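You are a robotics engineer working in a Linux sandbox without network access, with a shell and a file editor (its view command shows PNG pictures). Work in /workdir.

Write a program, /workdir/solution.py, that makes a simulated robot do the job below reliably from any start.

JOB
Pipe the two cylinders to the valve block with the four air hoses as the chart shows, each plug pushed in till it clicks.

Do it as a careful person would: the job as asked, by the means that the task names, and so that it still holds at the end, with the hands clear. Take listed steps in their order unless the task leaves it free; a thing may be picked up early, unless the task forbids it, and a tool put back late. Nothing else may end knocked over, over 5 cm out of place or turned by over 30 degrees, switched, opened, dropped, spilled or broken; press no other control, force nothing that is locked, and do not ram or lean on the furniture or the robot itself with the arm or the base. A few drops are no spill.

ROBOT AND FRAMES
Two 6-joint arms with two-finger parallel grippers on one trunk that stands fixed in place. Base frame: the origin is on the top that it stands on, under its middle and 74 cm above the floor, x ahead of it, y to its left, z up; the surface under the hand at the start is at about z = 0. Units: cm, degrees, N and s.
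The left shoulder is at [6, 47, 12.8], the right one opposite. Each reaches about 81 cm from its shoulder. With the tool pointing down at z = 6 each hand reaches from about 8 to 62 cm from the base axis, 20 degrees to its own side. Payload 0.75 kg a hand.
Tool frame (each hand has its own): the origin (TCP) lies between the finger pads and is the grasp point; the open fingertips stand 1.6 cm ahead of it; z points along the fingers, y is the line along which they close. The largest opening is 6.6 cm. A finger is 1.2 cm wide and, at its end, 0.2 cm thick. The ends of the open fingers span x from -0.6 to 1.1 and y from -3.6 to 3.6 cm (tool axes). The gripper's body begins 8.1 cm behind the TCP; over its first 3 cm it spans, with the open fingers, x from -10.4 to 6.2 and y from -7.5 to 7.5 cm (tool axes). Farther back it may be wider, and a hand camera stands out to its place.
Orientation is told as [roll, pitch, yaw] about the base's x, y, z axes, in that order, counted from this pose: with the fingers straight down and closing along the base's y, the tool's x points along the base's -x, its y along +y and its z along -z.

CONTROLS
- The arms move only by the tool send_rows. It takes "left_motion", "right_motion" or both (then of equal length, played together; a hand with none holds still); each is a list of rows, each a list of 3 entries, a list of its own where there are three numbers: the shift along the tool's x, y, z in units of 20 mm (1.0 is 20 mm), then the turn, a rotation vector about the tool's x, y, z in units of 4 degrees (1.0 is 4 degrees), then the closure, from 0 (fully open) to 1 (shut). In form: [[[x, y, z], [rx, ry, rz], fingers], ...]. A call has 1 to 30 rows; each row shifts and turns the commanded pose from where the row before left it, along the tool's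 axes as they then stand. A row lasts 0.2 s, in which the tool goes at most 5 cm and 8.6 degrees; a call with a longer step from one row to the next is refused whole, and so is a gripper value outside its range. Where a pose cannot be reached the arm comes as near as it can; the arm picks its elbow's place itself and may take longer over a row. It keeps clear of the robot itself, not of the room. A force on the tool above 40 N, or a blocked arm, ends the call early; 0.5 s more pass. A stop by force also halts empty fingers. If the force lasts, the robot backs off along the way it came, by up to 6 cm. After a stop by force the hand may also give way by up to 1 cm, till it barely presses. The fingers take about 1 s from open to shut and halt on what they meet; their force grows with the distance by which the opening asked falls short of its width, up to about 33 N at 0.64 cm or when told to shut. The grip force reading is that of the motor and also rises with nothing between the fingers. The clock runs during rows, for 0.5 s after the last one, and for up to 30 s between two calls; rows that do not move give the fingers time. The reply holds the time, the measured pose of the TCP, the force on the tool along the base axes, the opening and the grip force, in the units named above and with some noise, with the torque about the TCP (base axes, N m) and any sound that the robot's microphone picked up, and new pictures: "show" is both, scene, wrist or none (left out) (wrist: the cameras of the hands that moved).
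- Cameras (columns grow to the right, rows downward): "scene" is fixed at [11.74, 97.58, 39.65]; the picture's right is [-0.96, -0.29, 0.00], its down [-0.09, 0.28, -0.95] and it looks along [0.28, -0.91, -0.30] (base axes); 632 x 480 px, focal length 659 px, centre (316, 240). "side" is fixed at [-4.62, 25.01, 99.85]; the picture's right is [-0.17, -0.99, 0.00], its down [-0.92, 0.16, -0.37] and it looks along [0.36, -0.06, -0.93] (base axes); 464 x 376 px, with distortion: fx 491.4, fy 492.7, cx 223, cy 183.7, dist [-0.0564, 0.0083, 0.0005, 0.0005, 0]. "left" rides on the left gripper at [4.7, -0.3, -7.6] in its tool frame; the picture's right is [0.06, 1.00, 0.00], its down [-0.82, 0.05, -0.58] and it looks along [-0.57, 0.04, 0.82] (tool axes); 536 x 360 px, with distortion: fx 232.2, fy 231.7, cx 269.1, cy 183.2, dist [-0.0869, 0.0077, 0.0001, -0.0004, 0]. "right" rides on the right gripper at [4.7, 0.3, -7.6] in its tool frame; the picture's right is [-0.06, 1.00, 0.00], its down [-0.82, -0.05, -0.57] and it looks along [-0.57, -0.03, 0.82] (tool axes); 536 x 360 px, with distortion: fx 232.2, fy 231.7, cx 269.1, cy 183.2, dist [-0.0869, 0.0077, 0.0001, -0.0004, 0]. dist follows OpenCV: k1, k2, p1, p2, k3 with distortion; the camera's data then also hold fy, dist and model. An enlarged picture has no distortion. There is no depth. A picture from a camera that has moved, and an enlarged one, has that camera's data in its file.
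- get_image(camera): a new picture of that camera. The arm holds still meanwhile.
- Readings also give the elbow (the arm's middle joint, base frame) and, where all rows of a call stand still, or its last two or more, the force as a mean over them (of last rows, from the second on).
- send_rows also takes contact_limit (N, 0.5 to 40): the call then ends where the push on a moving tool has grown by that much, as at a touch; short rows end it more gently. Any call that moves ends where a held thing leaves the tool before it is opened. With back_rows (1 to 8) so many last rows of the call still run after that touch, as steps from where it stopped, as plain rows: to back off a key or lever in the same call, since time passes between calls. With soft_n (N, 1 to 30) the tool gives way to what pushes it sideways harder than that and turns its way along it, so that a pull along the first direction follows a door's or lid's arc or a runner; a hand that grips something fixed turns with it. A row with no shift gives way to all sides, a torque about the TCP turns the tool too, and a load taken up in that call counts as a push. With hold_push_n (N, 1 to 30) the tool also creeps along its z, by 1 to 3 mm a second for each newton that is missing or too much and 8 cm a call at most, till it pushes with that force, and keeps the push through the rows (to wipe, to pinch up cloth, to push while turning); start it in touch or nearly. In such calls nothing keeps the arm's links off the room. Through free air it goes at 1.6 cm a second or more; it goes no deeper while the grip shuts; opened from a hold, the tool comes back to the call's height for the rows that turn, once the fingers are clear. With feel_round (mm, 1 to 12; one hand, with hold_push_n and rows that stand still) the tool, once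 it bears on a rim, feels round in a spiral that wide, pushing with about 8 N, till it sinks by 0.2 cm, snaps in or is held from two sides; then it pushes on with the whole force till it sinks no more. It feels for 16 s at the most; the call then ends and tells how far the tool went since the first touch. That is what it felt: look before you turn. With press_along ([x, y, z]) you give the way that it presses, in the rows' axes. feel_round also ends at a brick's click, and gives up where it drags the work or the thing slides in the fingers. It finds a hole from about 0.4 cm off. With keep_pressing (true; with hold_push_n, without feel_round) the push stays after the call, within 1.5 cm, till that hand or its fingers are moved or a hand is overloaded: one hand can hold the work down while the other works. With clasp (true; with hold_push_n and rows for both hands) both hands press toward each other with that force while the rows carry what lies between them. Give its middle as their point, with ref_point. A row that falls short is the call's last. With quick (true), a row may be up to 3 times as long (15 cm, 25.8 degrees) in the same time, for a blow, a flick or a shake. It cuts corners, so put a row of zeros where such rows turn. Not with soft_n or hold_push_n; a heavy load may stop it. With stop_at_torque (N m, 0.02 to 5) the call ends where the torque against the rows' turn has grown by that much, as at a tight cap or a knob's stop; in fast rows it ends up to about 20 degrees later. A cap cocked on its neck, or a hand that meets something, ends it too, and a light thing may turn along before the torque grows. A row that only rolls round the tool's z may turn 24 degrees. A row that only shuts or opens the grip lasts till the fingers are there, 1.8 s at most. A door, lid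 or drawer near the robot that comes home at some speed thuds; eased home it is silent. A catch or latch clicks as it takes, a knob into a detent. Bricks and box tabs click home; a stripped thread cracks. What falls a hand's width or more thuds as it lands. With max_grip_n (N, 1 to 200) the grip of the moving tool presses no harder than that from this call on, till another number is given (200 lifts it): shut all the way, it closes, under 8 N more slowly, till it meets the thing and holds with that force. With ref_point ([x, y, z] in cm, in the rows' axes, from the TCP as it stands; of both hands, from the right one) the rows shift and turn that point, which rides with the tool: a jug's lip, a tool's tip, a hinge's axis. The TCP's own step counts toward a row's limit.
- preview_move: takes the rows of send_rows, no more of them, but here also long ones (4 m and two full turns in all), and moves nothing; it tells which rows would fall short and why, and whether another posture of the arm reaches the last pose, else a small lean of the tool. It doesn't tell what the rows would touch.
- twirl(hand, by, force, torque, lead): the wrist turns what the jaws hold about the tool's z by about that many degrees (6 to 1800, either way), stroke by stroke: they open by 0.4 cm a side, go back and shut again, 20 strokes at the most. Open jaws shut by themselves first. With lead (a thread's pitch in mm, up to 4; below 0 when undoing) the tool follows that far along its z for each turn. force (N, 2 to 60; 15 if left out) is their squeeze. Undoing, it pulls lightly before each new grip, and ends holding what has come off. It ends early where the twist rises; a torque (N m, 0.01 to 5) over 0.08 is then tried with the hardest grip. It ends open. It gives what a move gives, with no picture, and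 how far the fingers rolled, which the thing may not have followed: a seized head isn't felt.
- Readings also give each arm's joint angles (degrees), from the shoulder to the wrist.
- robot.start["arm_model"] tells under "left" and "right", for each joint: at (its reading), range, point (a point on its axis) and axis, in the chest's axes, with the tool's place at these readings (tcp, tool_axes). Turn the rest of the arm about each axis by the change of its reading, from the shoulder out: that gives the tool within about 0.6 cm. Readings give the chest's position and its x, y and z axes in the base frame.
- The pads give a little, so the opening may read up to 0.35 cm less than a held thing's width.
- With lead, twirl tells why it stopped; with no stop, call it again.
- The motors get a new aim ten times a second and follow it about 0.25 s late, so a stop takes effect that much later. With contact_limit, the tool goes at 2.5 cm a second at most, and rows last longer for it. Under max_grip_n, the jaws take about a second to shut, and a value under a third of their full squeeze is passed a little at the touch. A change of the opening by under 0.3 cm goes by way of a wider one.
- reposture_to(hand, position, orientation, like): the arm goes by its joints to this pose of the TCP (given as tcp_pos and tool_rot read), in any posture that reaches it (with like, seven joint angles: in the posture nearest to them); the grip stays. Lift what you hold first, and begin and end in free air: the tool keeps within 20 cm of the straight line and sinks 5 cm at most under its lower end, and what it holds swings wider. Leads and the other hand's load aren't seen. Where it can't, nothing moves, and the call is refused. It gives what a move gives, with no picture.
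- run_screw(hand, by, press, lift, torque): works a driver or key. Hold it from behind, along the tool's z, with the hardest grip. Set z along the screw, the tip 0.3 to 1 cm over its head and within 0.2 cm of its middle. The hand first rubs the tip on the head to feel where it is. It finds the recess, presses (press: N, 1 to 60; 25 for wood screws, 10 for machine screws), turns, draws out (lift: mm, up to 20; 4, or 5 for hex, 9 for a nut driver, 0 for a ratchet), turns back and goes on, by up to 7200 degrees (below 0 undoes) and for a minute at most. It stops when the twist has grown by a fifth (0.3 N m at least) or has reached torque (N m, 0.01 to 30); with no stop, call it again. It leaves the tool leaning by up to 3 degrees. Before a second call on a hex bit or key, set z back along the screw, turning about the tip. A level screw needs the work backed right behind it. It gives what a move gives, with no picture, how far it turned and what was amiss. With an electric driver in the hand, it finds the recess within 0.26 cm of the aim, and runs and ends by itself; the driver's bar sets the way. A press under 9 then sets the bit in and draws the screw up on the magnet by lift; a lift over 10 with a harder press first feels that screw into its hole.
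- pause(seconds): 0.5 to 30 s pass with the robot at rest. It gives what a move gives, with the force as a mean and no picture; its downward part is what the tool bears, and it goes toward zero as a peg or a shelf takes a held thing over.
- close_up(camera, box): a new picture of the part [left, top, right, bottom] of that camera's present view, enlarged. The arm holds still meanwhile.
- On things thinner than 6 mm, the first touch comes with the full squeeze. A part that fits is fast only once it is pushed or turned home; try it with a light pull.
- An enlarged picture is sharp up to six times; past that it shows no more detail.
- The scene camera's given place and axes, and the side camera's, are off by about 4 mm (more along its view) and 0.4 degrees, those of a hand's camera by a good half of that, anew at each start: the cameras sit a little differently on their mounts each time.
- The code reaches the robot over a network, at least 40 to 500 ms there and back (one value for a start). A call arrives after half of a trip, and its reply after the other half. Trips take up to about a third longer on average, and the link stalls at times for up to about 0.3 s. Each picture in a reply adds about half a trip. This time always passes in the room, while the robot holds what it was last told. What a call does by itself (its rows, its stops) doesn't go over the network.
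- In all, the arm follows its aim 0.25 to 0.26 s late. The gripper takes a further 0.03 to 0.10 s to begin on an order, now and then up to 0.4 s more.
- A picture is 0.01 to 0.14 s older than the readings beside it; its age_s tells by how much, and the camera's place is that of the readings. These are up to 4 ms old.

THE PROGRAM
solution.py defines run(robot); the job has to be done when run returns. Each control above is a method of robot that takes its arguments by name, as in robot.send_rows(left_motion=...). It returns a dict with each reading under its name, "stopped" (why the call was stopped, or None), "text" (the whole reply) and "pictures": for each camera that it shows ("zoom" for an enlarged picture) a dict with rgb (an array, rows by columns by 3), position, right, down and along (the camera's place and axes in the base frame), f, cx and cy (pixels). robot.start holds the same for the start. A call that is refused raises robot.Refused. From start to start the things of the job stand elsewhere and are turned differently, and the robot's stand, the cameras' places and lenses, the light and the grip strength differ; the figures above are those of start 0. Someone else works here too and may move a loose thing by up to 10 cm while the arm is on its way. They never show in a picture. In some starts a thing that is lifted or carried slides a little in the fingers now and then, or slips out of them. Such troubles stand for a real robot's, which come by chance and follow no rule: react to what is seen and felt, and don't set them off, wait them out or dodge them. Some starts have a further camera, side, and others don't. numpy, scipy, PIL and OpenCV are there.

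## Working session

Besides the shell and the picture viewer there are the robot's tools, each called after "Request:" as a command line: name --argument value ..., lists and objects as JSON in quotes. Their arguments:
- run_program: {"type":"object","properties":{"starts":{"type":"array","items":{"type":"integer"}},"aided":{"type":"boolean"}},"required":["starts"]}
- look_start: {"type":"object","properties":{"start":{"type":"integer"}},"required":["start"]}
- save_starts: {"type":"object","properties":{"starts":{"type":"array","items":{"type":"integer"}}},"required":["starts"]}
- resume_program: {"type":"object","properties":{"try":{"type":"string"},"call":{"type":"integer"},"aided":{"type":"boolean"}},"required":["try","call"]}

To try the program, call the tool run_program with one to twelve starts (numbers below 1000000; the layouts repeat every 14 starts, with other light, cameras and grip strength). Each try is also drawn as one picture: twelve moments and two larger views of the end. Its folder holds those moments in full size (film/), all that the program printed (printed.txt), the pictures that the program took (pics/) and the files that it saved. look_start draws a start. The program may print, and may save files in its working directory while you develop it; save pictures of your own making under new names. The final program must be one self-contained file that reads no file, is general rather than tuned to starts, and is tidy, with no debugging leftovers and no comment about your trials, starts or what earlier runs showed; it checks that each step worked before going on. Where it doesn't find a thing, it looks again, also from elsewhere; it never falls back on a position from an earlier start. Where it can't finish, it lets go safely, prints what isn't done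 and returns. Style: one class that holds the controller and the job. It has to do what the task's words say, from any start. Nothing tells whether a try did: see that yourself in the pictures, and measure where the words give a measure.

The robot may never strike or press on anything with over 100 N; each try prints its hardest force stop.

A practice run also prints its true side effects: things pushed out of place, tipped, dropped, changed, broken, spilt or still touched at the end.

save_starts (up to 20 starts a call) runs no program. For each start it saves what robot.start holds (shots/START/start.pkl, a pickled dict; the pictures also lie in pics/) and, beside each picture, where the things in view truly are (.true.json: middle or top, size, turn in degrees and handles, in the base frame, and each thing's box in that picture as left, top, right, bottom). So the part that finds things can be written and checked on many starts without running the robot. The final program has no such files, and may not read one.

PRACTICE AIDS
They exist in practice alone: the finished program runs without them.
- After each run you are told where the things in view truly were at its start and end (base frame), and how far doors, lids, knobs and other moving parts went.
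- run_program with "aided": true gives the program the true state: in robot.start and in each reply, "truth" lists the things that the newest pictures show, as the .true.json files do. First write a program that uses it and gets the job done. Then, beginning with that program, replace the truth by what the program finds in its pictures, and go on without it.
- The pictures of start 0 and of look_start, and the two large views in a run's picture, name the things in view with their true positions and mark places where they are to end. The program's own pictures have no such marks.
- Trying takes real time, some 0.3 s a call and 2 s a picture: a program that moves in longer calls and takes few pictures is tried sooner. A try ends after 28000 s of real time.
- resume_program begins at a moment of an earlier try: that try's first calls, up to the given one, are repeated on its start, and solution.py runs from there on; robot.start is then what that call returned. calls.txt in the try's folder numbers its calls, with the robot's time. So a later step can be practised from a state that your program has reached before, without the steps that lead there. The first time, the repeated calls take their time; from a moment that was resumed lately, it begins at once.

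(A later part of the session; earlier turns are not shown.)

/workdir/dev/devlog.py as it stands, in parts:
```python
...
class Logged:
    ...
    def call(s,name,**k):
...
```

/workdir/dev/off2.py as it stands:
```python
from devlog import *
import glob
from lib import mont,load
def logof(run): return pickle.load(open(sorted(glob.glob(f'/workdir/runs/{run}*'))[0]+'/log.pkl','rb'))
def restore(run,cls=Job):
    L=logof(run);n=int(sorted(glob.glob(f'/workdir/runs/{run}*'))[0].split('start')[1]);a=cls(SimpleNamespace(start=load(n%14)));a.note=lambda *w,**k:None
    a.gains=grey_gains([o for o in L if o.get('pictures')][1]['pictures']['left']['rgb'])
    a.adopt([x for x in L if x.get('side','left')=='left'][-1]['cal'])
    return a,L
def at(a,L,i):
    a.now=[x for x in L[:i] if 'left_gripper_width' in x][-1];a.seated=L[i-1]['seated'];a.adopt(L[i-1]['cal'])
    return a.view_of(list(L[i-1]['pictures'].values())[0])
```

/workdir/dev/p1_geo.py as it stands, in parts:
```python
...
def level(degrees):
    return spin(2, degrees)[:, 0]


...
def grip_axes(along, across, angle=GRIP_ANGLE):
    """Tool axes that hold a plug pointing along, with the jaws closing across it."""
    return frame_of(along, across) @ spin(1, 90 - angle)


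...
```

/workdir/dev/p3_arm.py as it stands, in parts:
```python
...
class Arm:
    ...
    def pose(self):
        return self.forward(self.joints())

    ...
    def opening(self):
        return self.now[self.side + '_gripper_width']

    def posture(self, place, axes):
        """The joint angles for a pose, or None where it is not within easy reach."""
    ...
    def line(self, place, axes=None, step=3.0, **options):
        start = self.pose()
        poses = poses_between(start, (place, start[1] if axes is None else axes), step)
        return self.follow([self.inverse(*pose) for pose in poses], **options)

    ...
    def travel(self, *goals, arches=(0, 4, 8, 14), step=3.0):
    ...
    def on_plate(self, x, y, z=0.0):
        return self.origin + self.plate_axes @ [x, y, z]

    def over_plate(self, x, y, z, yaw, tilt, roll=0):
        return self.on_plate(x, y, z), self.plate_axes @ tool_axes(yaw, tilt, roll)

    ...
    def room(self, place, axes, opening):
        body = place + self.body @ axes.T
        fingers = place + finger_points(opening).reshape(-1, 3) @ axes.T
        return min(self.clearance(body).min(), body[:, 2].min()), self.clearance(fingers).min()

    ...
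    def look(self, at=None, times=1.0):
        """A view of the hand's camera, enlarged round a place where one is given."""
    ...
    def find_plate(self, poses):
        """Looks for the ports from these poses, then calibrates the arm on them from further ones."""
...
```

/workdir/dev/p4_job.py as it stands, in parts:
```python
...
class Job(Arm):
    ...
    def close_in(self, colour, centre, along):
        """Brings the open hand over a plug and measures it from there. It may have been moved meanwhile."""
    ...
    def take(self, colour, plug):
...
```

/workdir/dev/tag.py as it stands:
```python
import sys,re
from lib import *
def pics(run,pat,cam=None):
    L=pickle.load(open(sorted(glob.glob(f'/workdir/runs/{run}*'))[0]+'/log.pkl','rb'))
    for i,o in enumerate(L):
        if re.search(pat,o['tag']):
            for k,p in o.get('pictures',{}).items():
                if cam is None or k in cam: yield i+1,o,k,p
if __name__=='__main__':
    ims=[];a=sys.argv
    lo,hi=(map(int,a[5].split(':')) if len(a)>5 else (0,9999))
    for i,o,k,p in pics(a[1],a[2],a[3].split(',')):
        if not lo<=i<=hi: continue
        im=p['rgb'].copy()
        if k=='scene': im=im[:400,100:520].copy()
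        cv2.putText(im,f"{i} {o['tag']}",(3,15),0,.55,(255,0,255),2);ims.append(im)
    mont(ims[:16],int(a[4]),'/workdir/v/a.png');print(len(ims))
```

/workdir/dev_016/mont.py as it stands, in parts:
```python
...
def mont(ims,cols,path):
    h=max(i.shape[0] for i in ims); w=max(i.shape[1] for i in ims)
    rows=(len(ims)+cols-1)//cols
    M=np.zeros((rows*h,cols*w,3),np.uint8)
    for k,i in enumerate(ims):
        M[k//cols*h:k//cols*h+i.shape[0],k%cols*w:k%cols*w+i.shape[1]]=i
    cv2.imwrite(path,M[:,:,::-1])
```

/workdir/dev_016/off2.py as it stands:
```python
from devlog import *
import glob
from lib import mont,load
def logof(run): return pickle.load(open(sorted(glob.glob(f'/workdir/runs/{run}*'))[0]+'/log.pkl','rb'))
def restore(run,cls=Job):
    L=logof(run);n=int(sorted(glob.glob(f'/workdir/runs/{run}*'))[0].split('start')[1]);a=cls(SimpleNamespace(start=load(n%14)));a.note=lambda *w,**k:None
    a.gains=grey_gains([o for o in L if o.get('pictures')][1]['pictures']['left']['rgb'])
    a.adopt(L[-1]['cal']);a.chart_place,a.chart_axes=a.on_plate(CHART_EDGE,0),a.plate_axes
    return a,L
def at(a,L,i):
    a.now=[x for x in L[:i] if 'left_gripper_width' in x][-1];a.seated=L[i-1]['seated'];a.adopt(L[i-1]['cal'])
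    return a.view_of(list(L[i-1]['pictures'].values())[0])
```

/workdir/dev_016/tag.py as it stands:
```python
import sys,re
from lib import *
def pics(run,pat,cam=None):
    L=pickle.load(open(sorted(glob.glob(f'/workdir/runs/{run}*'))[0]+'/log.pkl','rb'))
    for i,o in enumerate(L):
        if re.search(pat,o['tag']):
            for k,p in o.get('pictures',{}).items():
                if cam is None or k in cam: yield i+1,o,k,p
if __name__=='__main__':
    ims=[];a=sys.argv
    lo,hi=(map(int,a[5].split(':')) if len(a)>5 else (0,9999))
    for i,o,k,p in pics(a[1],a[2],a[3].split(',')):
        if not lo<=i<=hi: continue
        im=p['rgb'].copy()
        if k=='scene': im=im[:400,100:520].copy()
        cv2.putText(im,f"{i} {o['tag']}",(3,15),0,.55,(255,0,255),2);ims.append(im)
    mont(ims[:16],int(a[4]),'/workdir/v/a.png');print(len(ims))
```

View /workdir/v/a.png

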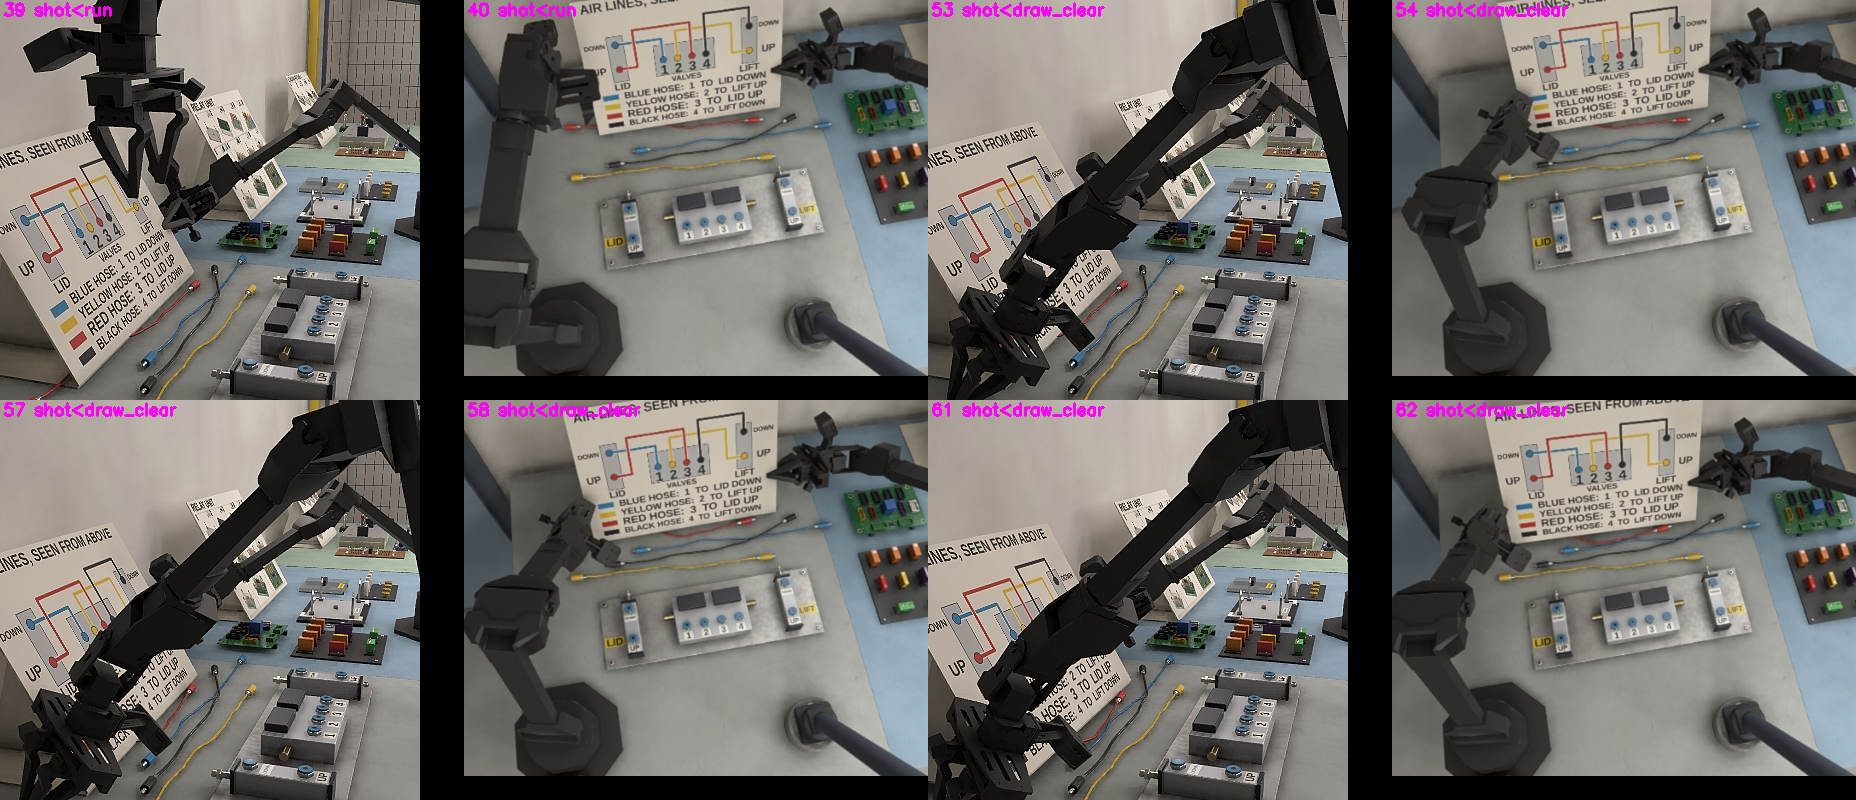

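```bash
cd /workdir/dev; grep -rhi "side effects" ../runs/*/ --include=*.txt | head; ls ../runs/017_start0; cat > exp1.py <<'EOF'
from devlog import *
class E(X):
    def shot(s,at,times):
        s.look(at,times)
    def run(s):
        s.helper=type(s)(s.robot,'right');s.helper.line(*RIGHT_REST)
        s.find_plate((np.array([x,y,30.]),FINGERS_DOWN) for x,y in ((22,17),(28,17)))
        for spot,ys,t in (((19,6,8,0,10),(3,7),3),((19,6,5,0,40),(3,7),3),((21,11,5,-45,35),(5,),4),((22,0,5,45,10),(5,),3)):
            try: s.travel(s.over_plate(*spot))
            except RuntimeError as e: print(e);continue
            for y in ys: s.shot(s.on_plate(25.2,y,.3),t)
        s.travel(s.over_plate(15,30,20,-30,20))
        for spot in ((28,27,6,-90,45),):
            try: s.travel(s.over_plate(*spot))
            except RuntimeError as e: print(e);continue
            for t in (2,5): s.shot(s.on_plate(26,8,.3),t)
EOF
python -c "import exp1"
```

```text
calls.txt
film
film.png
fits.pkl
log.pkl
pics
printed.txt
solution.py
```

Request:
run_program --starts '[0]' --aided true

```text
start 0: the program ran to its end; ended at 51 s after 29 calls; force stops 0; side effects: none; picture: runs/019_start0/film.png
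truly, at the start (base frame, cm): blue air hose middle [42.6, 6.4, 0.3]; blue hose plug middle [43.2, 27.4, 0.6], turned 179.0 degrees; blue hose plug middle [42.2, -14.5, 0.6], turned 0.0 degrees; yellow air hose middle [38.0, 21.1, 0.3]; yellow hose plug middle [39.2, 42.0, 0.6], turned -4.0 degrees; yellow hose plug middle [36.8, 0.2, 0.6], turned 177.0 degrees; red air hose middle [48.9, 21.5, 0.4]; red hose plug middle [51.7, 42.2, 0.7], turned -12.0 degrees; red hose plug middle [46.3, 0.8, 0.6], turned 175.0 degrees; black air hose middle [41.3, 12.7, 0.5]; black hose plug middle [40.7, 33.6, 0.6], turned -180.0 degrees; black hose plug middle [45.4, -7.7, 0.6], turned 19.0 degrees; air line chart middle [58.2, 15.1, 13.3], turned -90.0 degrees; plug-in relay middle [31.8, -22.8, 2.0], turned -90.0 degrees; red fuse middle [25.8, -22.8, 1.9], turned -90.0 degrees; terminal plug middle [19.8, -26.0, 1.7], turned -90.0 degrees
truly, at the end (base frame, cm): blue air hose middle [42.6, 6.4, 0.3]; blue hose plug middle [43.2, 27.4, 0.6], turned 179.0 degrees; blue hose plug middle [42.2, -14.5, 0.6], turned 0.0 degrees; yellow air hose middle [38.0, 21.1, 0.3]; yellow hose plug middle [39.2, 42.0, 0.6], turned -4.0 degrees; yellow hose plug middle [36.8, 0.2, 0.6], turned 177.0 degrees; red air hose middle [48.9, 21.5, 0.4]; red hose plug middle [51.7, 42.2, 0.7], turned -12.0 degrees; red hose plug middle [46.3, 0.8, 0.6], turned 175.0 degrees; black air hose middle [41.3, 12.7, 0.5]; black hose plug middle [40.7, 33.6, 0.6], turned -180.0 degrees; black hose plug middle [45.4, -7.7, 0.6], turned 19.0 degrees; power converter middle [25.8, -37.2, 1.8], turned -90.0 degrees; plug-in relay middle [31.8, -37.2, 2.0], turned -90.0 degrees; logic card middle [25.8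, -32.4, 2.3], turned -90.0 degrees; terminal plug middle [19.8, -34.0, 1.7], turned -90.0 degrees
3.5] w 6.62   
3 PIC find_plate<run ('yellow', array([ 13.5, -14.8,   0.6]), 90)  
    > ports 6 0.07 [ 0.05  0.05 -0.65  0.37  0.    0.   -0.    0.01 -0.   -0.    0.   22.08 15.25  0.92]
4 find_plate<run 9.1 [ 3.07  8.85 20.27] F [-0.1, -0.1, 1.3] w 6.62   
5 PIC find_plate<run ('black', array([17.4, 18.6,  0.6]), 90)  
    > ports 5 0.07 [-0.01  0.1  -2.89 -0.64 -0.57  0.05  0.07  0.02  0.01 -0.04 -0.01 23.93 15.45  0.81]
6 find_plate<run 11.8 [ 2.86 -5.94 19.6 ] F [-3.1, 6.9, -3.0] w 6.62   
7 PIC find_plate<run ('yellow', array([ 13.5, -14.8,   0.6]), 90)  
    > ports 6 0.13 [ 0.11 -0.02 -3.21 -0.73 -0.37  0.13  0.06 -0.02  0.04  0.03 -0.01 24.11 15.43  1.01]
8 find_plate<run 15.2 [ 3.03  1.2  20.  ] F [2.6, -3.2, 1.1] w 6.62   
9 PIC find_plate<run ('yellow', array([ 13.5, -14.8,   0.6]), 90)  
    > ports 5 0.14 [ 0.19 -0.03 -2.99 -1.   -0.36  0.06  0.2  -0.04 -0.23 -0.05 -0.02 24.16 15.46  0.96]
10 find_plate<run 18.8 [ 5.05  3.98 21.77] F [-3.6, 2.1, -2.3] w 6.62   
11 PIC find_plate<run ('blue', array([19.9, 12.4,  0.6]), 90)  
    > ports 5 0.14 [ 0.17  0.   -2.99 -1.01 -0.35  0.1   0.17 -0.04 -0.21 -0.07 -0.02 24.14 15.44  0.96]
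12 find_plate<run 22.9 [-5.03  9.2  23.14] F [-0.1, -3.9, 1.5] w 6.62   
13 PIC find_plate<run ('black', array([17.4, 18.6,  0.6]), 90)  
    > ports 5 0.15 [ 0.02  0.27 -2.82 -1.09 -0.33  0.19  0.16 -0.05 -0.21 -0.14 -0.02 23.94 15.44  0.99]
14 find_plate<run 25.2 [-12.12  10.    28.73] F [1.2, 2.9, -3.3] w 6.62   
15 PIC find_plate<run ('black', array([17.4, 18.6,  0.6]), 90)  
    > calibrated 6 0.19 [ 0.02  0.27 -2.83 -1.09 -0.41  0.15  0.18 -0.05 -0.17 -0.08 -0.08 23.95 15.45  0.98]
16 run<go 29.6 [18.73  6.12  7.92] F [-4.2, 2.2, 1.0] w 6.62   
17 PIC shot<run ('blue', array([19.9, 12.4,  0.6]), 90)  
18 PIC shot<run ('blue', array([19.9, 12.4,  0.6]), 90)  
19 run<go 32.9 [19.16  5.95  5.01] F [3.4, -3.1, -2.2] w 6.62   
20 PIC shot<run ('blue', array([19.9, 12.4,  0.6]), 90)  
21 PIC shot<run ('blue', array([19.9, 12.4,  0.6]), 90)  
22 run<go 36.7 [20.96 10.79  4.92] F [5.1, -2.6, -2.0] w 6.62   
23 PIC shot<run ('blue', array([19.9, 12.4,  0.6]), 90)  
24 run<go 41.8 [22.02  0.06  4.89] F [-4.8, 4.5, 0.0] w 6.62   
25 PIC shot<run ('blue', array([19.9, 12.4,  0.6]), 90)  
26 run<go 46.1 [14.81 29.86 19.93] F [3.7, 0.1, 1.3] w 6.62   
27 run<go 49.5 [27.88 26.93  5.77] F [-5.1, -1.4, 0.0] w 6.62   
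28 PIC shot<run ('red', array([28.4, 27.2,  0.7]), 89)  
29 PIC shot<run ('red', array([28.4, 27.2,  0.7]), 89)
```

```bash
cd /workdir/dev; python - <<'EOF'
from tag import *
mont([np.clip((p['rgb']/255.)**.6*300,0,255).astype(np.uint8) for i,o,k,p in pics('019','shot')],3,'/workdir/v/a.png')
EOF
```

```text
(no output)
```

View /workdir/v/a.png

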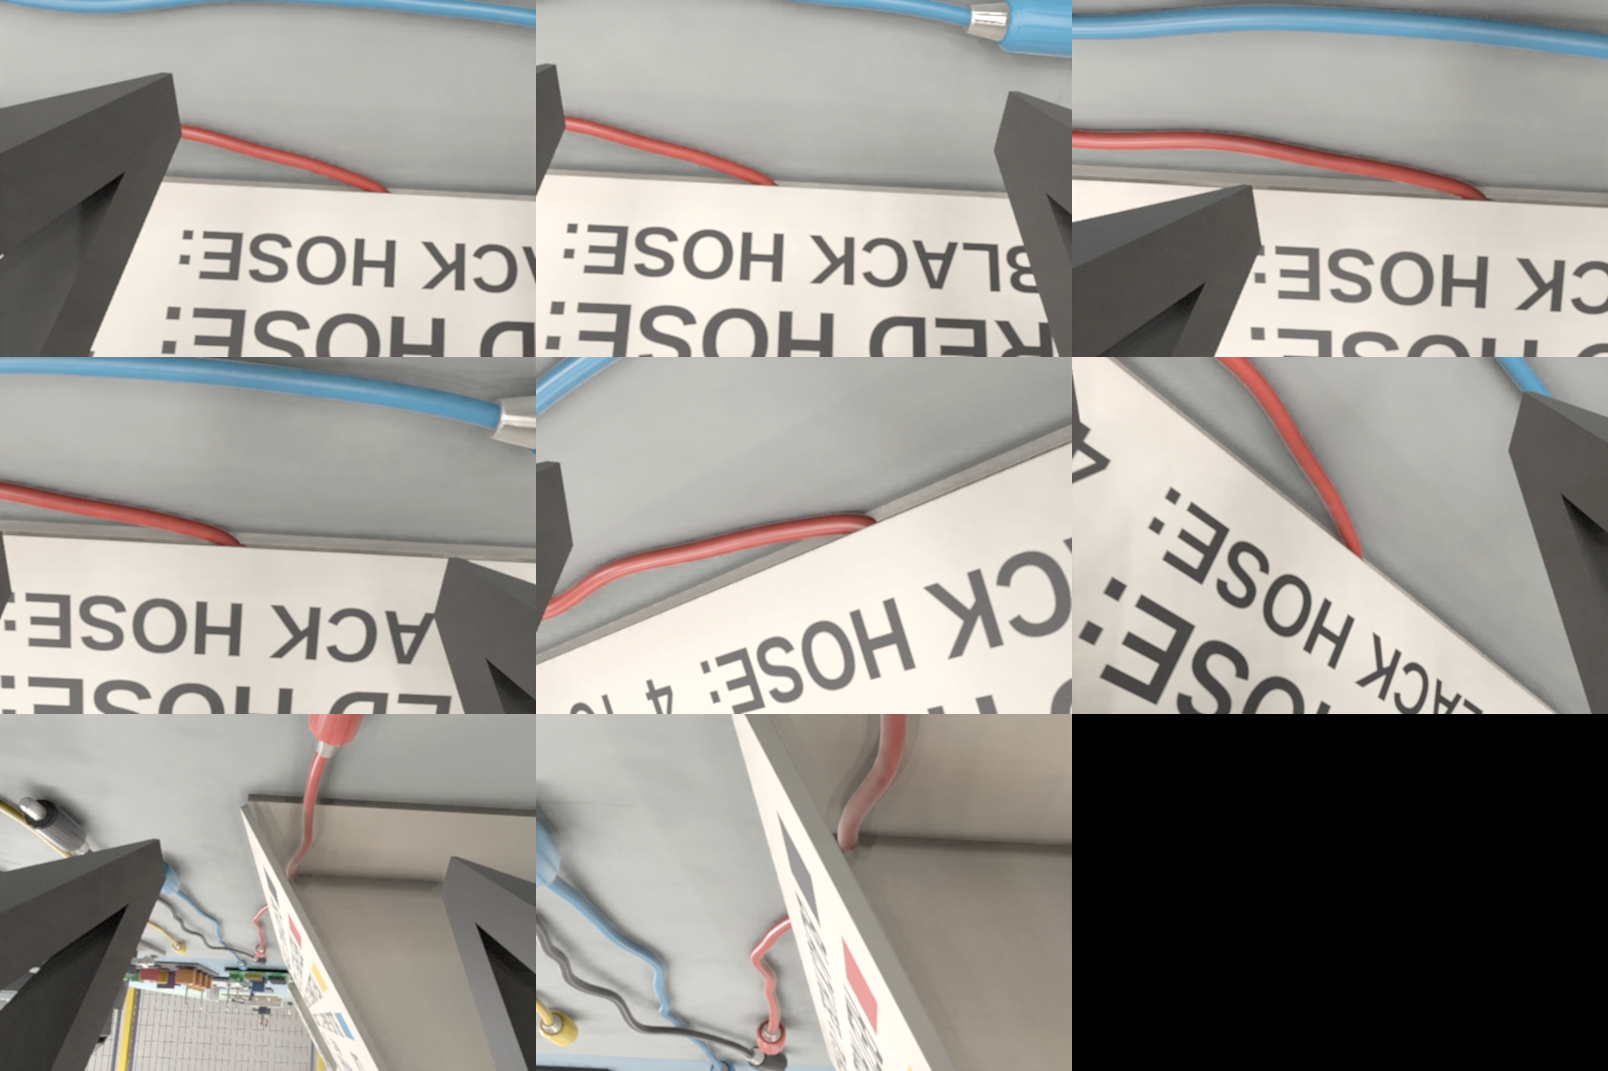

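```bash
cd /workdir/dev; cat > exp1.py <<'EOF'
from devlog import *
class E(X):
    def shot(s):
        o=s.call('get_image',camera='side')
        print('      ',[(t['name'][:8],t['centre'],t['yaw'],t['tilt']) for t in o['truth'] if t['name'] in('red hose plug','air line chart')])
    def draw_clear(s):
        p,R=s.pose()
        s.line(p+UP*5)
        R=s.plate_axes@grip_axes(level(-150),np.cross(level(-150),UP),70)
        print(s.posture(s.on_plate(12,-4,8),R))
        s.travel((s.on_plate(14,-6,8),R),arches=(0,));s.shot()
        for x in (6,0,-4,-7,-9,-11,-12.5,-14,-15.5,-17,-18.5,-20):
            try: s.line(s.on_plate(x,2,7.5),step=.8)
            except RuntimeError as e: print(e)
            s.shot()
            if s.opening()<.9: break
        raise KeyboardInterrupt
    def run(s):
        s.helper=type(s)(s.robot,'right');s.helper.line(*RIGHT_REST)
        s.find_plate((np.array([x,y,30.]),FINGERS_DOWN) for x,y in ((22,17),(28,17)))
        s.take('red',s.close_in('red',s.on_plate(23,-14.3,.65),level(-92)))
EOF
python - <<'EOF'
from off2 import *
a,L=restore('019')
for h in (-90,-120,-150,-180):
  for ang in (60,75,90):
    R=grip_axes(level(h),np.cross(level(h),UP),ang);print(h,ang,[a.posture(a.on_plate(*p),R) for p in ((14,-6,8),(-7,2,7.5),(-16,2,7.5))],a.room(a.on_plate(-14,2,7.5),R,1))
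EOF
```

```text
-90 60 [array([ 40.45,  19.25,  98.27,  31.62,  46.54, 111.6 ]), array([ 60.99, -13.19, 141.44,  30.64,  28.42, 126.82]), array([ 84.47, -18.36, 146.08,   7.21,  22.56, 168.55])] (5.561778206092843, 9.445744039056027)
-90 75 [array([ 45.08,  23.36,  87.52,  12.31,  58.97, 129.65]), array([ 65.98,  -7.86, 131.32,   8.86,  43.13, 150.22]), None] (9.587452382146452, 9.431261939750165)
-90 90 [array([ 49.34,  30.14,  74.89,  -0.  ,  74.96, 139.34]), array([ 69.8 ,  -0.22, 121.  ,  -0.  ,  59.22, 159.8 ]), None] (8.044944965893151, 9.478806348956995)
-120 60 [array([37.73, 27.39, 84.95, 32.57, 66.96, 84.87]), array([ 52.88,  -6.12, 134.12,  39.3 ,  46.66,  86.65]), array([ 71.92, -13.65, 141.87,  38.15,  37.03, 103.95])] (6.537872984270685, 9.30585221929873)
-120 75 [array([43.47, 27.67, 80.41, 15.63, 69.08, 98.22]), array([ 61.81,  -4.73, 127.86,  16.68,  50.04, 111.82]), array([ 79.92,  -9.83, 133.39,  13.48,  45.65, 131.39])] (9.86126614170816, 9.446033259824366)
-120 90 [array([ 49.34,  30.14,  74.89,  -0.  ,  74.96, 109.34]), array([ 69.8 ,  -0.22, 121.  ,  -0.  ,  59.22, 129.8 ]), array([ 86.32,  -3.2 , 124.57,  -0.  ,  58.63, 146.32])] (7.7158175705129395, 9.311817874554158)
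-150 60 [array([38.45, 37.46, 67.4 , 27.74, 87.44, 64.14]), array([ 51.59,   2.54, 123.64,  33.68,  63.11,  63.54]), array([ 66.95,  -5.03, 132.89,  37.51,  54.6 ,  74.04])] (5.161607593319138, 9.158397701138872)
-150 75 [array([43.55, 33.  , 71.33, 14.58, 80.32, 70.5 ]), array([ 60.39,  -0.29, 122.61,  17.61,  58.81,  81.07]), array([ 76.79,  -5.79, 129.06,  17.91,  53.67,  96.5 ])] (8.607016267360194, 9.617200825508368)
-150 90 [array([49.34, 30.14, 74.89, -0.  , 74.96, 79.34]), array([ 69.8 ,  -0.22, 121.  ,  -0.  ,  59.22,  99.8 ]), array([ 86.32,  -3.2 , 124.57,  -0.  ,  58.63, 116.32])] (8.049443744699271, 9.349269980163646)
-180 60 [array([ 41.59,  48.29,  47.48,  20.26, 106.55,  43.55]), array([ 54.83,  10.28, 113.  ,  24.86,  76.44,  44.67]), array([ 68.24,   3.55, 122.32,  29.81,  69.07,  53.69])] (5.147818472546174, 9.842742770808782)
-180 75 [array([45.07, 38.1 , 62.35, 10.56, 90.26, 44.12]), array([ 61.53,   4.07, 117.06,  14.33,  66.81,  54.95]), array([ 76.63,  -1.14, 123.65,  16.56,  62.05,  68.24])] (7.7235985742540905, 9.88065681768369)
-180 90 [array([49.34, 30.14, 74.89, -0.  , 74.96, 49.34]), array([ 69.8 ,  -0.22, 121.  ,  -0.  ,  59.22,  69.8 ]), array([ 86.32,  -3.2 , 124.57,  -0.  ,  58.63,  86.32])] (6.281554700592682, 9.561792344056025)
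```

```bash
cd /workdir/dev; sed -i 's/R=s.plate_axes@grip_axes(level(-150),np.cross(level(-150),UP),70)/R=s.plate_axes@grip_axes(level(-165),np.cross(level(-165),UP),60)/; s/s.on_plate(14,-6,8),R),arches/s.on_plate(12,-3,9),R),arches/; s/for x in (6,0,-4,-7,-9,-11,-12.5,-14,-15.5,-17,-18.5,-20)/for x in (6,0,-5,-8,-10,-11.5,-13,-14.5,-16,-17.5,-19,-20.5)/; s/s.on_plate(x,2,7.5)/s.on_plate(x,3,7.5)/' exp1.py; python -c "import exp1"
```

```text
(no output)
```

Request:
run_program --starts '[0]' --aided true

```text
start 0: the program ran to its end; ended at 73 s after 52 calls; force stops 0; side effects: al red hose b is still touched; picture: runs/020_start0/film.png
truly, at the start (base frame, cm): blue air hose middle [42.6, 6.4, 0.3]; blue hose plug middle [43.2, 27.4, 0.6], turned 179.0 degrees; blue hose plug middle [42.2, -14.5, 0.6], turned 0.0 degrees; yellow air hose middle [38.0, 21.1, 0.3]; yellow hose plug middle [39.2, 42.0, 0.6], turned -4.0 degrees; yellow hose plug middle [36.8, 0.2, 0.6], turned 177.0 degrees; red air hose middle [48.9, 21.5, 0.4]; red hose plug middle [51.7, 42.2, 0.7], turned -12.0 degrees; red hose plug middle [46.3, 0.8, 0.6], turned 175.0 degrees; black air hose middle [41.3, 12.7, 0.5]; black hose plug middle [40.7, 33.6, 0.6], turned -180.0 degrees; black hose plug middle [45.4, -7.7, 0.6], turned 19.0 degrees; air line chart middle [58.2, 15.1, 13.3], turned -90.0 degrees; plug-in relay middle [31.8, -22.8, 2.0], turned -90.0 degrees; red fuse middle [25.8, -22.8, 1.9], turned -90.0 degrees; terminal plug middle [19.8, -26.0, 1.7], turned -90.0 degrees
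truly, at the end (base frame, cm): blue air hose middle [34.5, 5.6, 0.3]; blue hose plug middle [35.1, 26.5, 0.7], turned 8.0 degrees; blue hose plug middle [31.4, -15.1, 0.7], turned -14.0 degrees; yellow air hose middle [33.7, 20.5, 0.4]; yellow hose plug middle [35.4, 41.4, 0.7], turned -14.0 degrees; yellow hose plug middle [33.4, -0.5, 0.6], turned -180.0 degrees; red air hose middle [22.4, 21.2, 5.6]; red hose plug middle [32.9, 33.6, 2.6], turned -172.0 degrees; red hose plug middle [3.0, 17.8, 6.2], turned 132.0 degrees; black air hose middle [34.0, 11.7, 0.6]; black hose plug middle [33.4, 32.7, 0.6], turned 1.0 degrees; black hose plug middle [33.8, -9.3, 0.7], turned 179.0 degrees; power converter middle [25.8, -37.2, 1.8], turned -90.0 degrees; plug-in relay middle [31.8, -37.2, 2.0], turned -90.0 degrees; logic card middle [25.8, -32.4, 2.3], turned -90.0 degrees; terminal plug middle [19.8, -34.0, 1.7], turned -90.0 degrees
2.9,  6.4]), 91)  
       [('red hose', [47.0, 39.4, 0.7], -34.0, 90), ('red hose', [22.8, 17.9, 6.4], 73.0, 91)]
33 draw_clear<take 55.6 [-4.85  2.99  7.56] F [5.0, -2.4, -1.6] w 1.15   
34 PIC shot<draw_clear ('red', array([-5.5,  2.7,  6.4]), 90)  
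       [('red hose', [40.1, 38.8, 0.7], -22.0, 90), ('red hose', [17.8, 17.7, 6.4], 91.0, 90)]
35 draw_clear<take 57.8 [-7.81  3.02  7.53] F [5.5, -3.4, -0.8] w 1.15   
36 PIC shot<draw_clear ('red', array([-8.4,  2.8,  6.4]), 90)  
       [('red hose', [37.4, 38.5, 0.7], 159.0, 90), ('red hose', [14.9, 17.8, 6.4], 99.0, 90)]
37 draw_clear<take 59.7 [-9.79  3.03  7.54] F [7.0, -2.9, -0.9] w 1.15   
38 PIC shot<draw_clear ('red', array([-10.4,   2.8,   6.4]), 90)  
       [('red hose', [36.6, 38.1, 0.7], 165.0, 90), ('red hose', [12.9, 17.8, 6.4], 106.0, 90)]
39 draw_clear<take 61.7 [-11.18   3.05   7.42] F [7.5, -2.0, -1.8] w 1.15   
40 PIC shot<draw_clear ('red', array([-11.9,   2.8,   6.2]), 90)  
       [('red hose', [36.7, 37.4, 0.7], 169.0, 90), ('red hose', [11.4, 17.8, 6.2], 110.0, 90)]
41 draw_clear<take 63.6 [-13.47   2.81   7.47] F [6.1, -3.4, -0.7] w 1.15   
42 PIC shot<draw_clear ('red', array([-14.1,   2.6,   6.3]), 90)  
       [('red hose', [36.3, 36.4, 1.0], 172.0, 69), ('red hose', [9.2, 17.6, 6.3], 109.0, 90)]
43 draw_clear<take 65.3 [-13.99   3.13   7.54] F [8.1, -2.9, -1.8] w 1.15   
44 PIC shot<draw_clear ('red', array([-14.6,   2.9,   6.4]), 90)  
       [('red hose', [36.2, 36.2, 1.1], 173.0, 65), ('red hose', [8.7, 17.9, 6.4], 117.0, 90)]
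45 draw_clear<take 67.3 [-16.45   2.87   7.6 ] F [4.1, -3.9, -1.4] w 1.15   
46 PIC shot<draw_clear ('red', array([-17. ,   2.6,   6.4]), 90)  
       [('red hose', [34.7, 34.7, 1.5], 160.0, 54), ('red hose', [6.3, 17.6, 6.4], 112.0, 90)]
47 draw_clear<take 69.0 [-17.74   2.99   7.52] F [3.9, -3.9, -0.7] w 1.15   
48 PIC shot<draw_clear ('red', array([-18.3,   2.8,   6.4]), 90)  
       [('red hose', [33.1, 34.3, 2.0], 177.0, 50), ('red hose', [5.0, 17.8, 6.4], 110.0, 90)]
49 draw_clear<take 70.8 [-18.62   3.01   7.53] F [5.4, -3.2, -0.6] w 1.15   
50 PIC shot<draw_clear ('red', array([-19.2,   2.8,   6.3]), 90)  
       [('red hose', [32.6, 34.0, 2.2], -180.0, 47), ('red hose', [4.1, 17.8, 6.3], 116.0, 90)]
51 draw_clear<take 72.7 [-19.73   3.02   7.34] F [11.5, -2.3, -0.3] w 1.15   
52 PIC shot<draw_clear ('red', array([-20.3,   2.8,   6.2]), 89)  
       [('red hose', [32.9, 33.6, 2.6], -172.0, 50), ('red hose', [3.0, 17.8, 6.2], 131.0, 89)]
ABORT
```

```bash
cd /workdir/dev; grep -A12 "draw_clear" ../runs/020_start0/printed.txt | head -14 | cut -c1-170; python - <<'EOF'
from tag import *
mont([cv2.resize(p['rgb'][:260,40:360],None,fx=2,fy=2) for i,o,k,p in pics('020','shot')][:13:][1:],4,'/workdir/v/a.png')
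EOF
```

```text
26 draw_clear<take 42.3 [ 22.87 -13.46   5.7 ] F [0.1, 0.7, -4.4] w 1.15   
[39.45 36.01 70.   24.3  91.97 52.3 ]
27 draw_clear<take 46.1 [11.99 -3.18  9.56] F [-0.4, -0.8, -0.4] w 1.15   
28 PIC shot<draw_clear ('red', array([11.4, -3.4,  8.4]), 91) [([58.2, 14.8, 13.3], -89.0)] 
       [('red hose', [51.5, 41.9, 0.7], -8.0, 90), ('red hose', [34.7, 11.6, 8.4], 67.0, 91), ('air line', [58.2, 14.8, 13.3], -89.0, 0)]
29 draw_clear<take 49.8 [6.15 3.11 7.61] F [6.1, -3.5, -1.3] w 1.15   
30 PIC shot<draw_clear ('red', array([5.5, 2.9, 6.5]), 91)  
       [('red hose', [51.1, 41.6, 0.7], -12.0, 90), ('red hose', [28.8, 17.9, 6.5], 60.0, 91)]
31 draw_clear<take 52.8 [0.07 3.08 7.57] F [5.4, -3.2, -1.0] w 1.15   
32 PIC shot<draw_clear ('red', array([-0.5,  2.9,  6.4]), 91)  
       [('red hose', [47.0, 39.4, 0.7], -34.0, 90), ('red hose', [22.8, 17.9, 6.4], 73.0, 91)]
33 draw_clear<take 55.6 [-4.85  2.99  7.56] F [5.0, -2.4, -1.6] w 1.15   
34 PIC shot<draw_clear ('red', array([-5.5,  2.7,  6.4]), 90)  
       [('red hose', [40.1, 38.8, 0.7], -22.0, 90), ('red hose', [17.8, 17.7, 6.4], 91.0, 90)]
```

View /workdir/v/a.png

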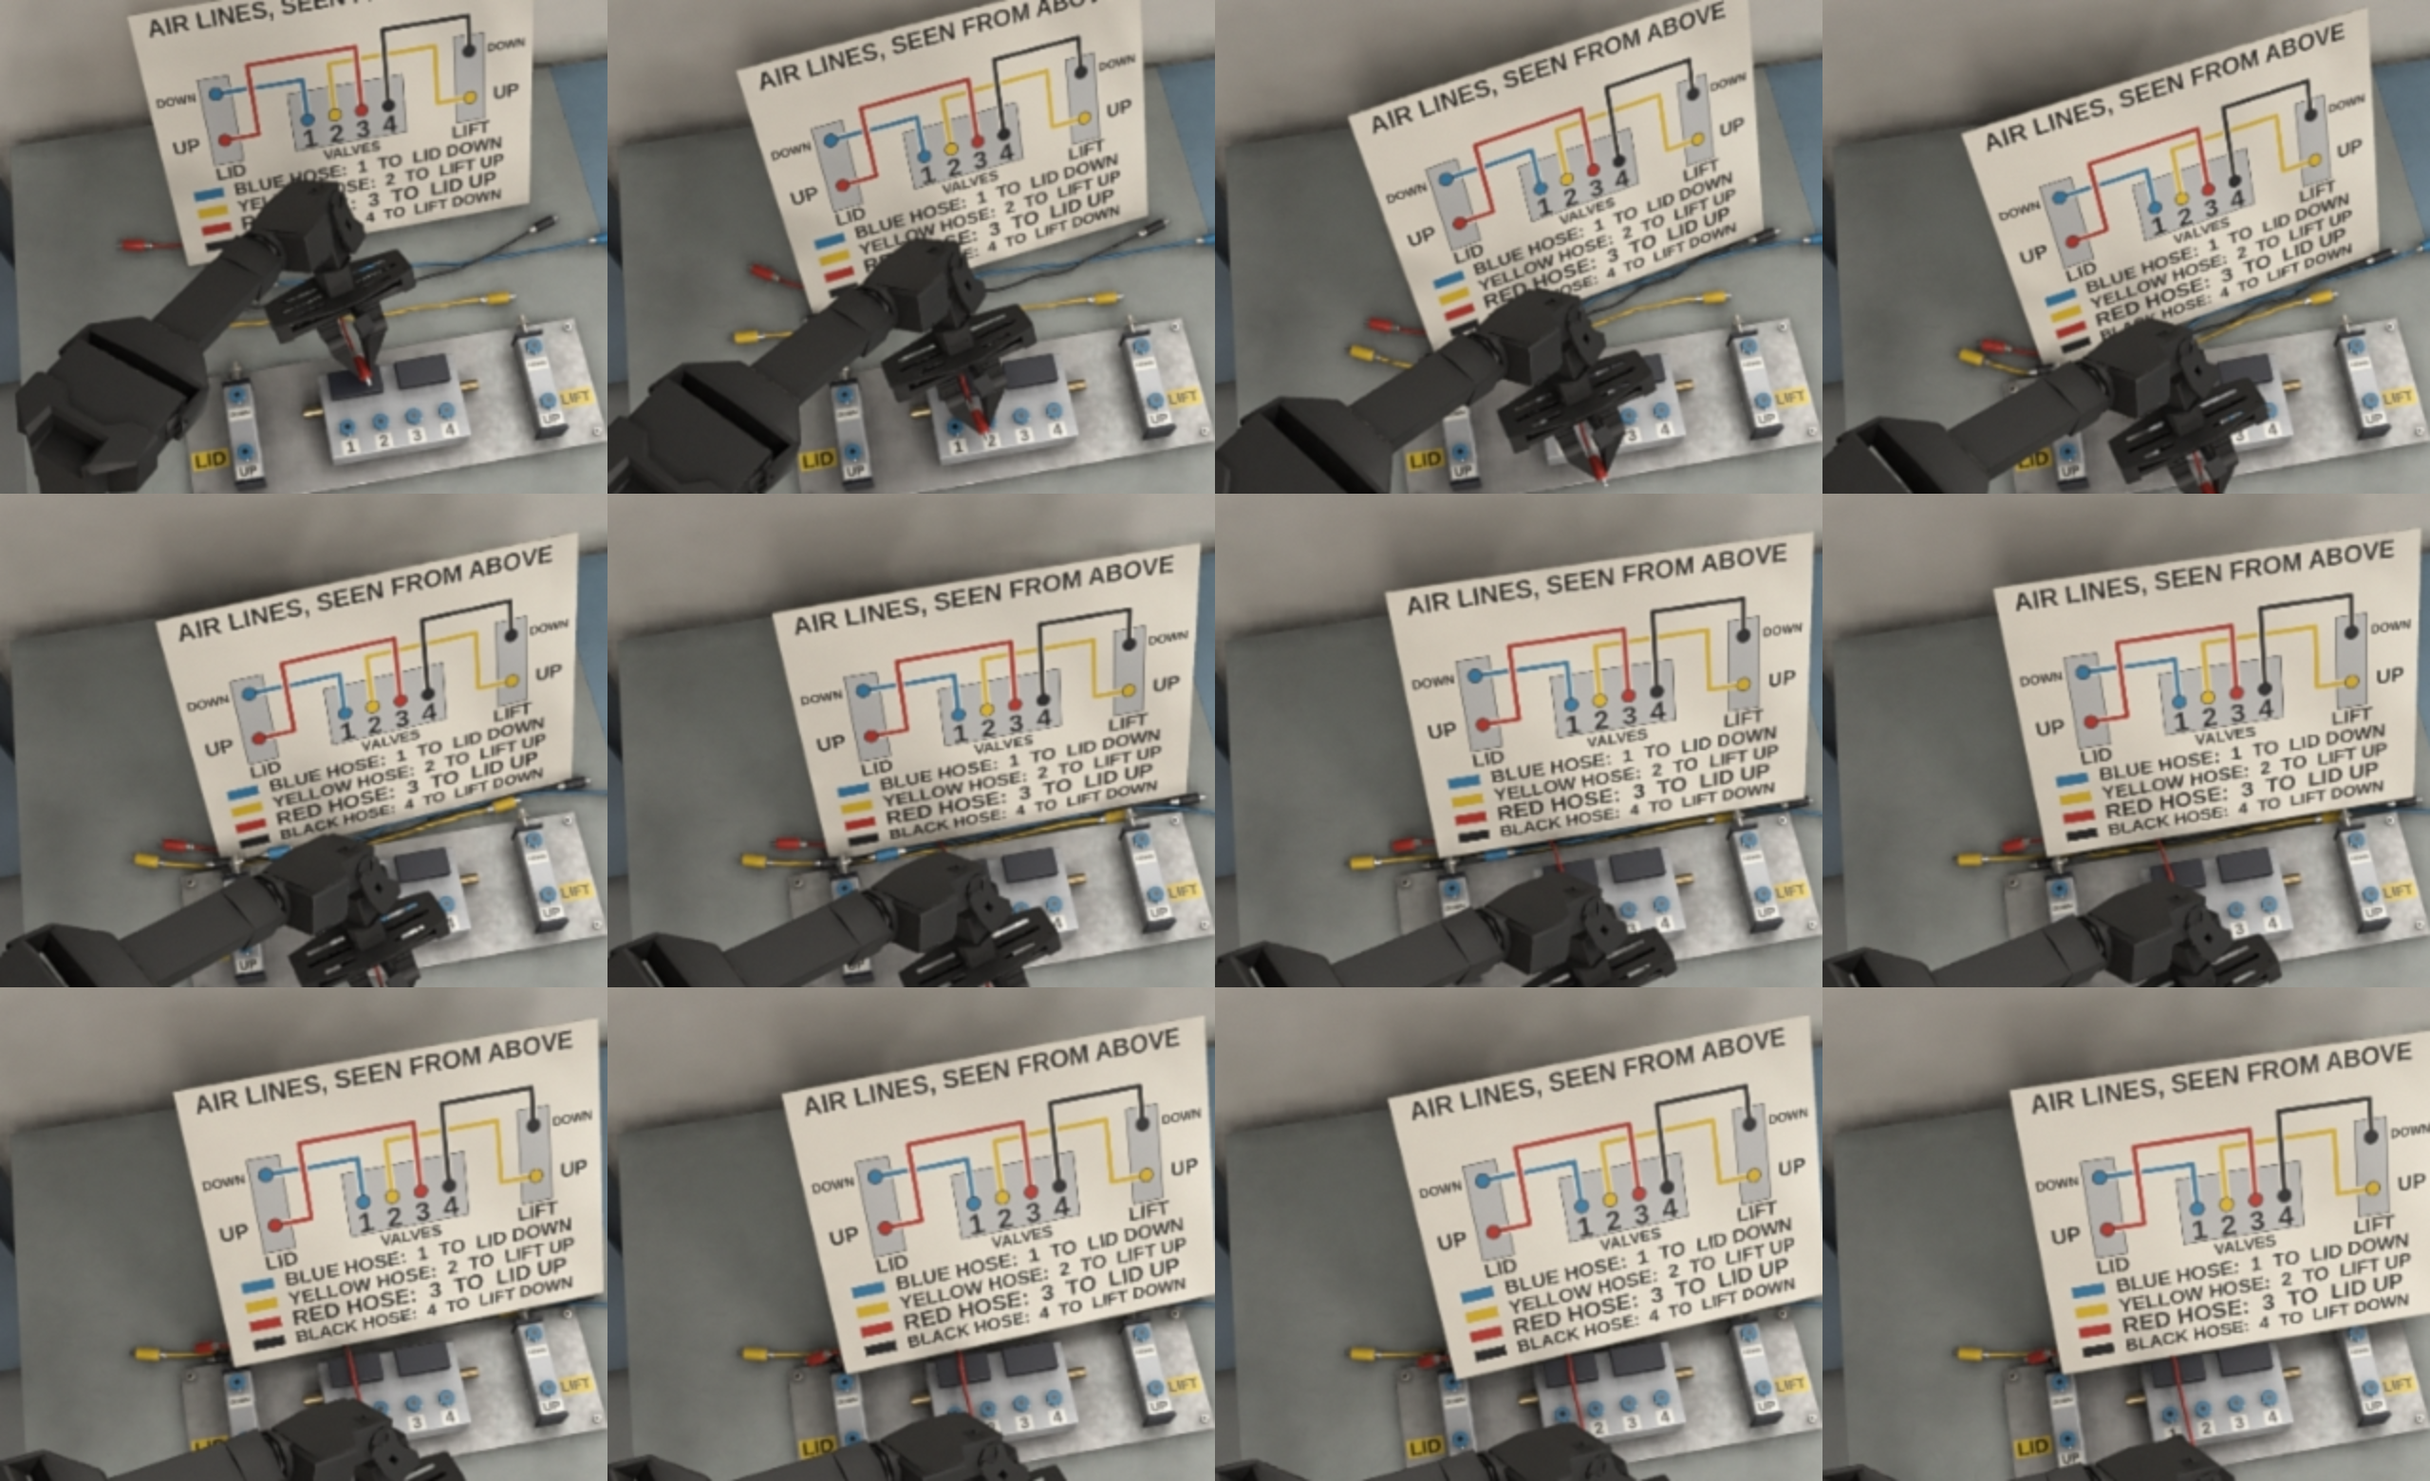

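```bash
cd /workdir; ls; ls dev; wc -l dev/p*.py; cat solution.py
```

```text
dev
dev_016
pics
runs
shots
solution.py
start0
v
__pycache__
a.py
aid2.py
aided.py
arm.py
ba0.py
ba1.py
ba2.py
cal.pkl
calrun.py
ctl.py
design.py
design_r.py
devlog.py
ed.py
exp1.py
fake.py
fits.py
fric.py
lay.py
lib.py
model_ba.py
mont.py
off.py
off2.py
p1_geo.py
p2_see.py
p3_arm.py
p4_job.py
plan.py
ring0.py
servo0.py
servo1.py
show.py
stiff.py
t_chart.py
t_find.py
t_find2.py
t_held.py
t_lying.py
t_lying2.py
t_model.py
t_tip.py
t_trace.py
t_trace2.py
tag.py
vw.py
  150 dev/p1_geo.py
  306 dev/p2_see.py
  339 dev/p3_arm.py
  431 dev/p4_job.py
   79 dev/plan.py
 1305 total
import sys; sys.path.insert(0,'/workdir/dev')
from exp1 import *
def run(robot): E(robot).go()
```

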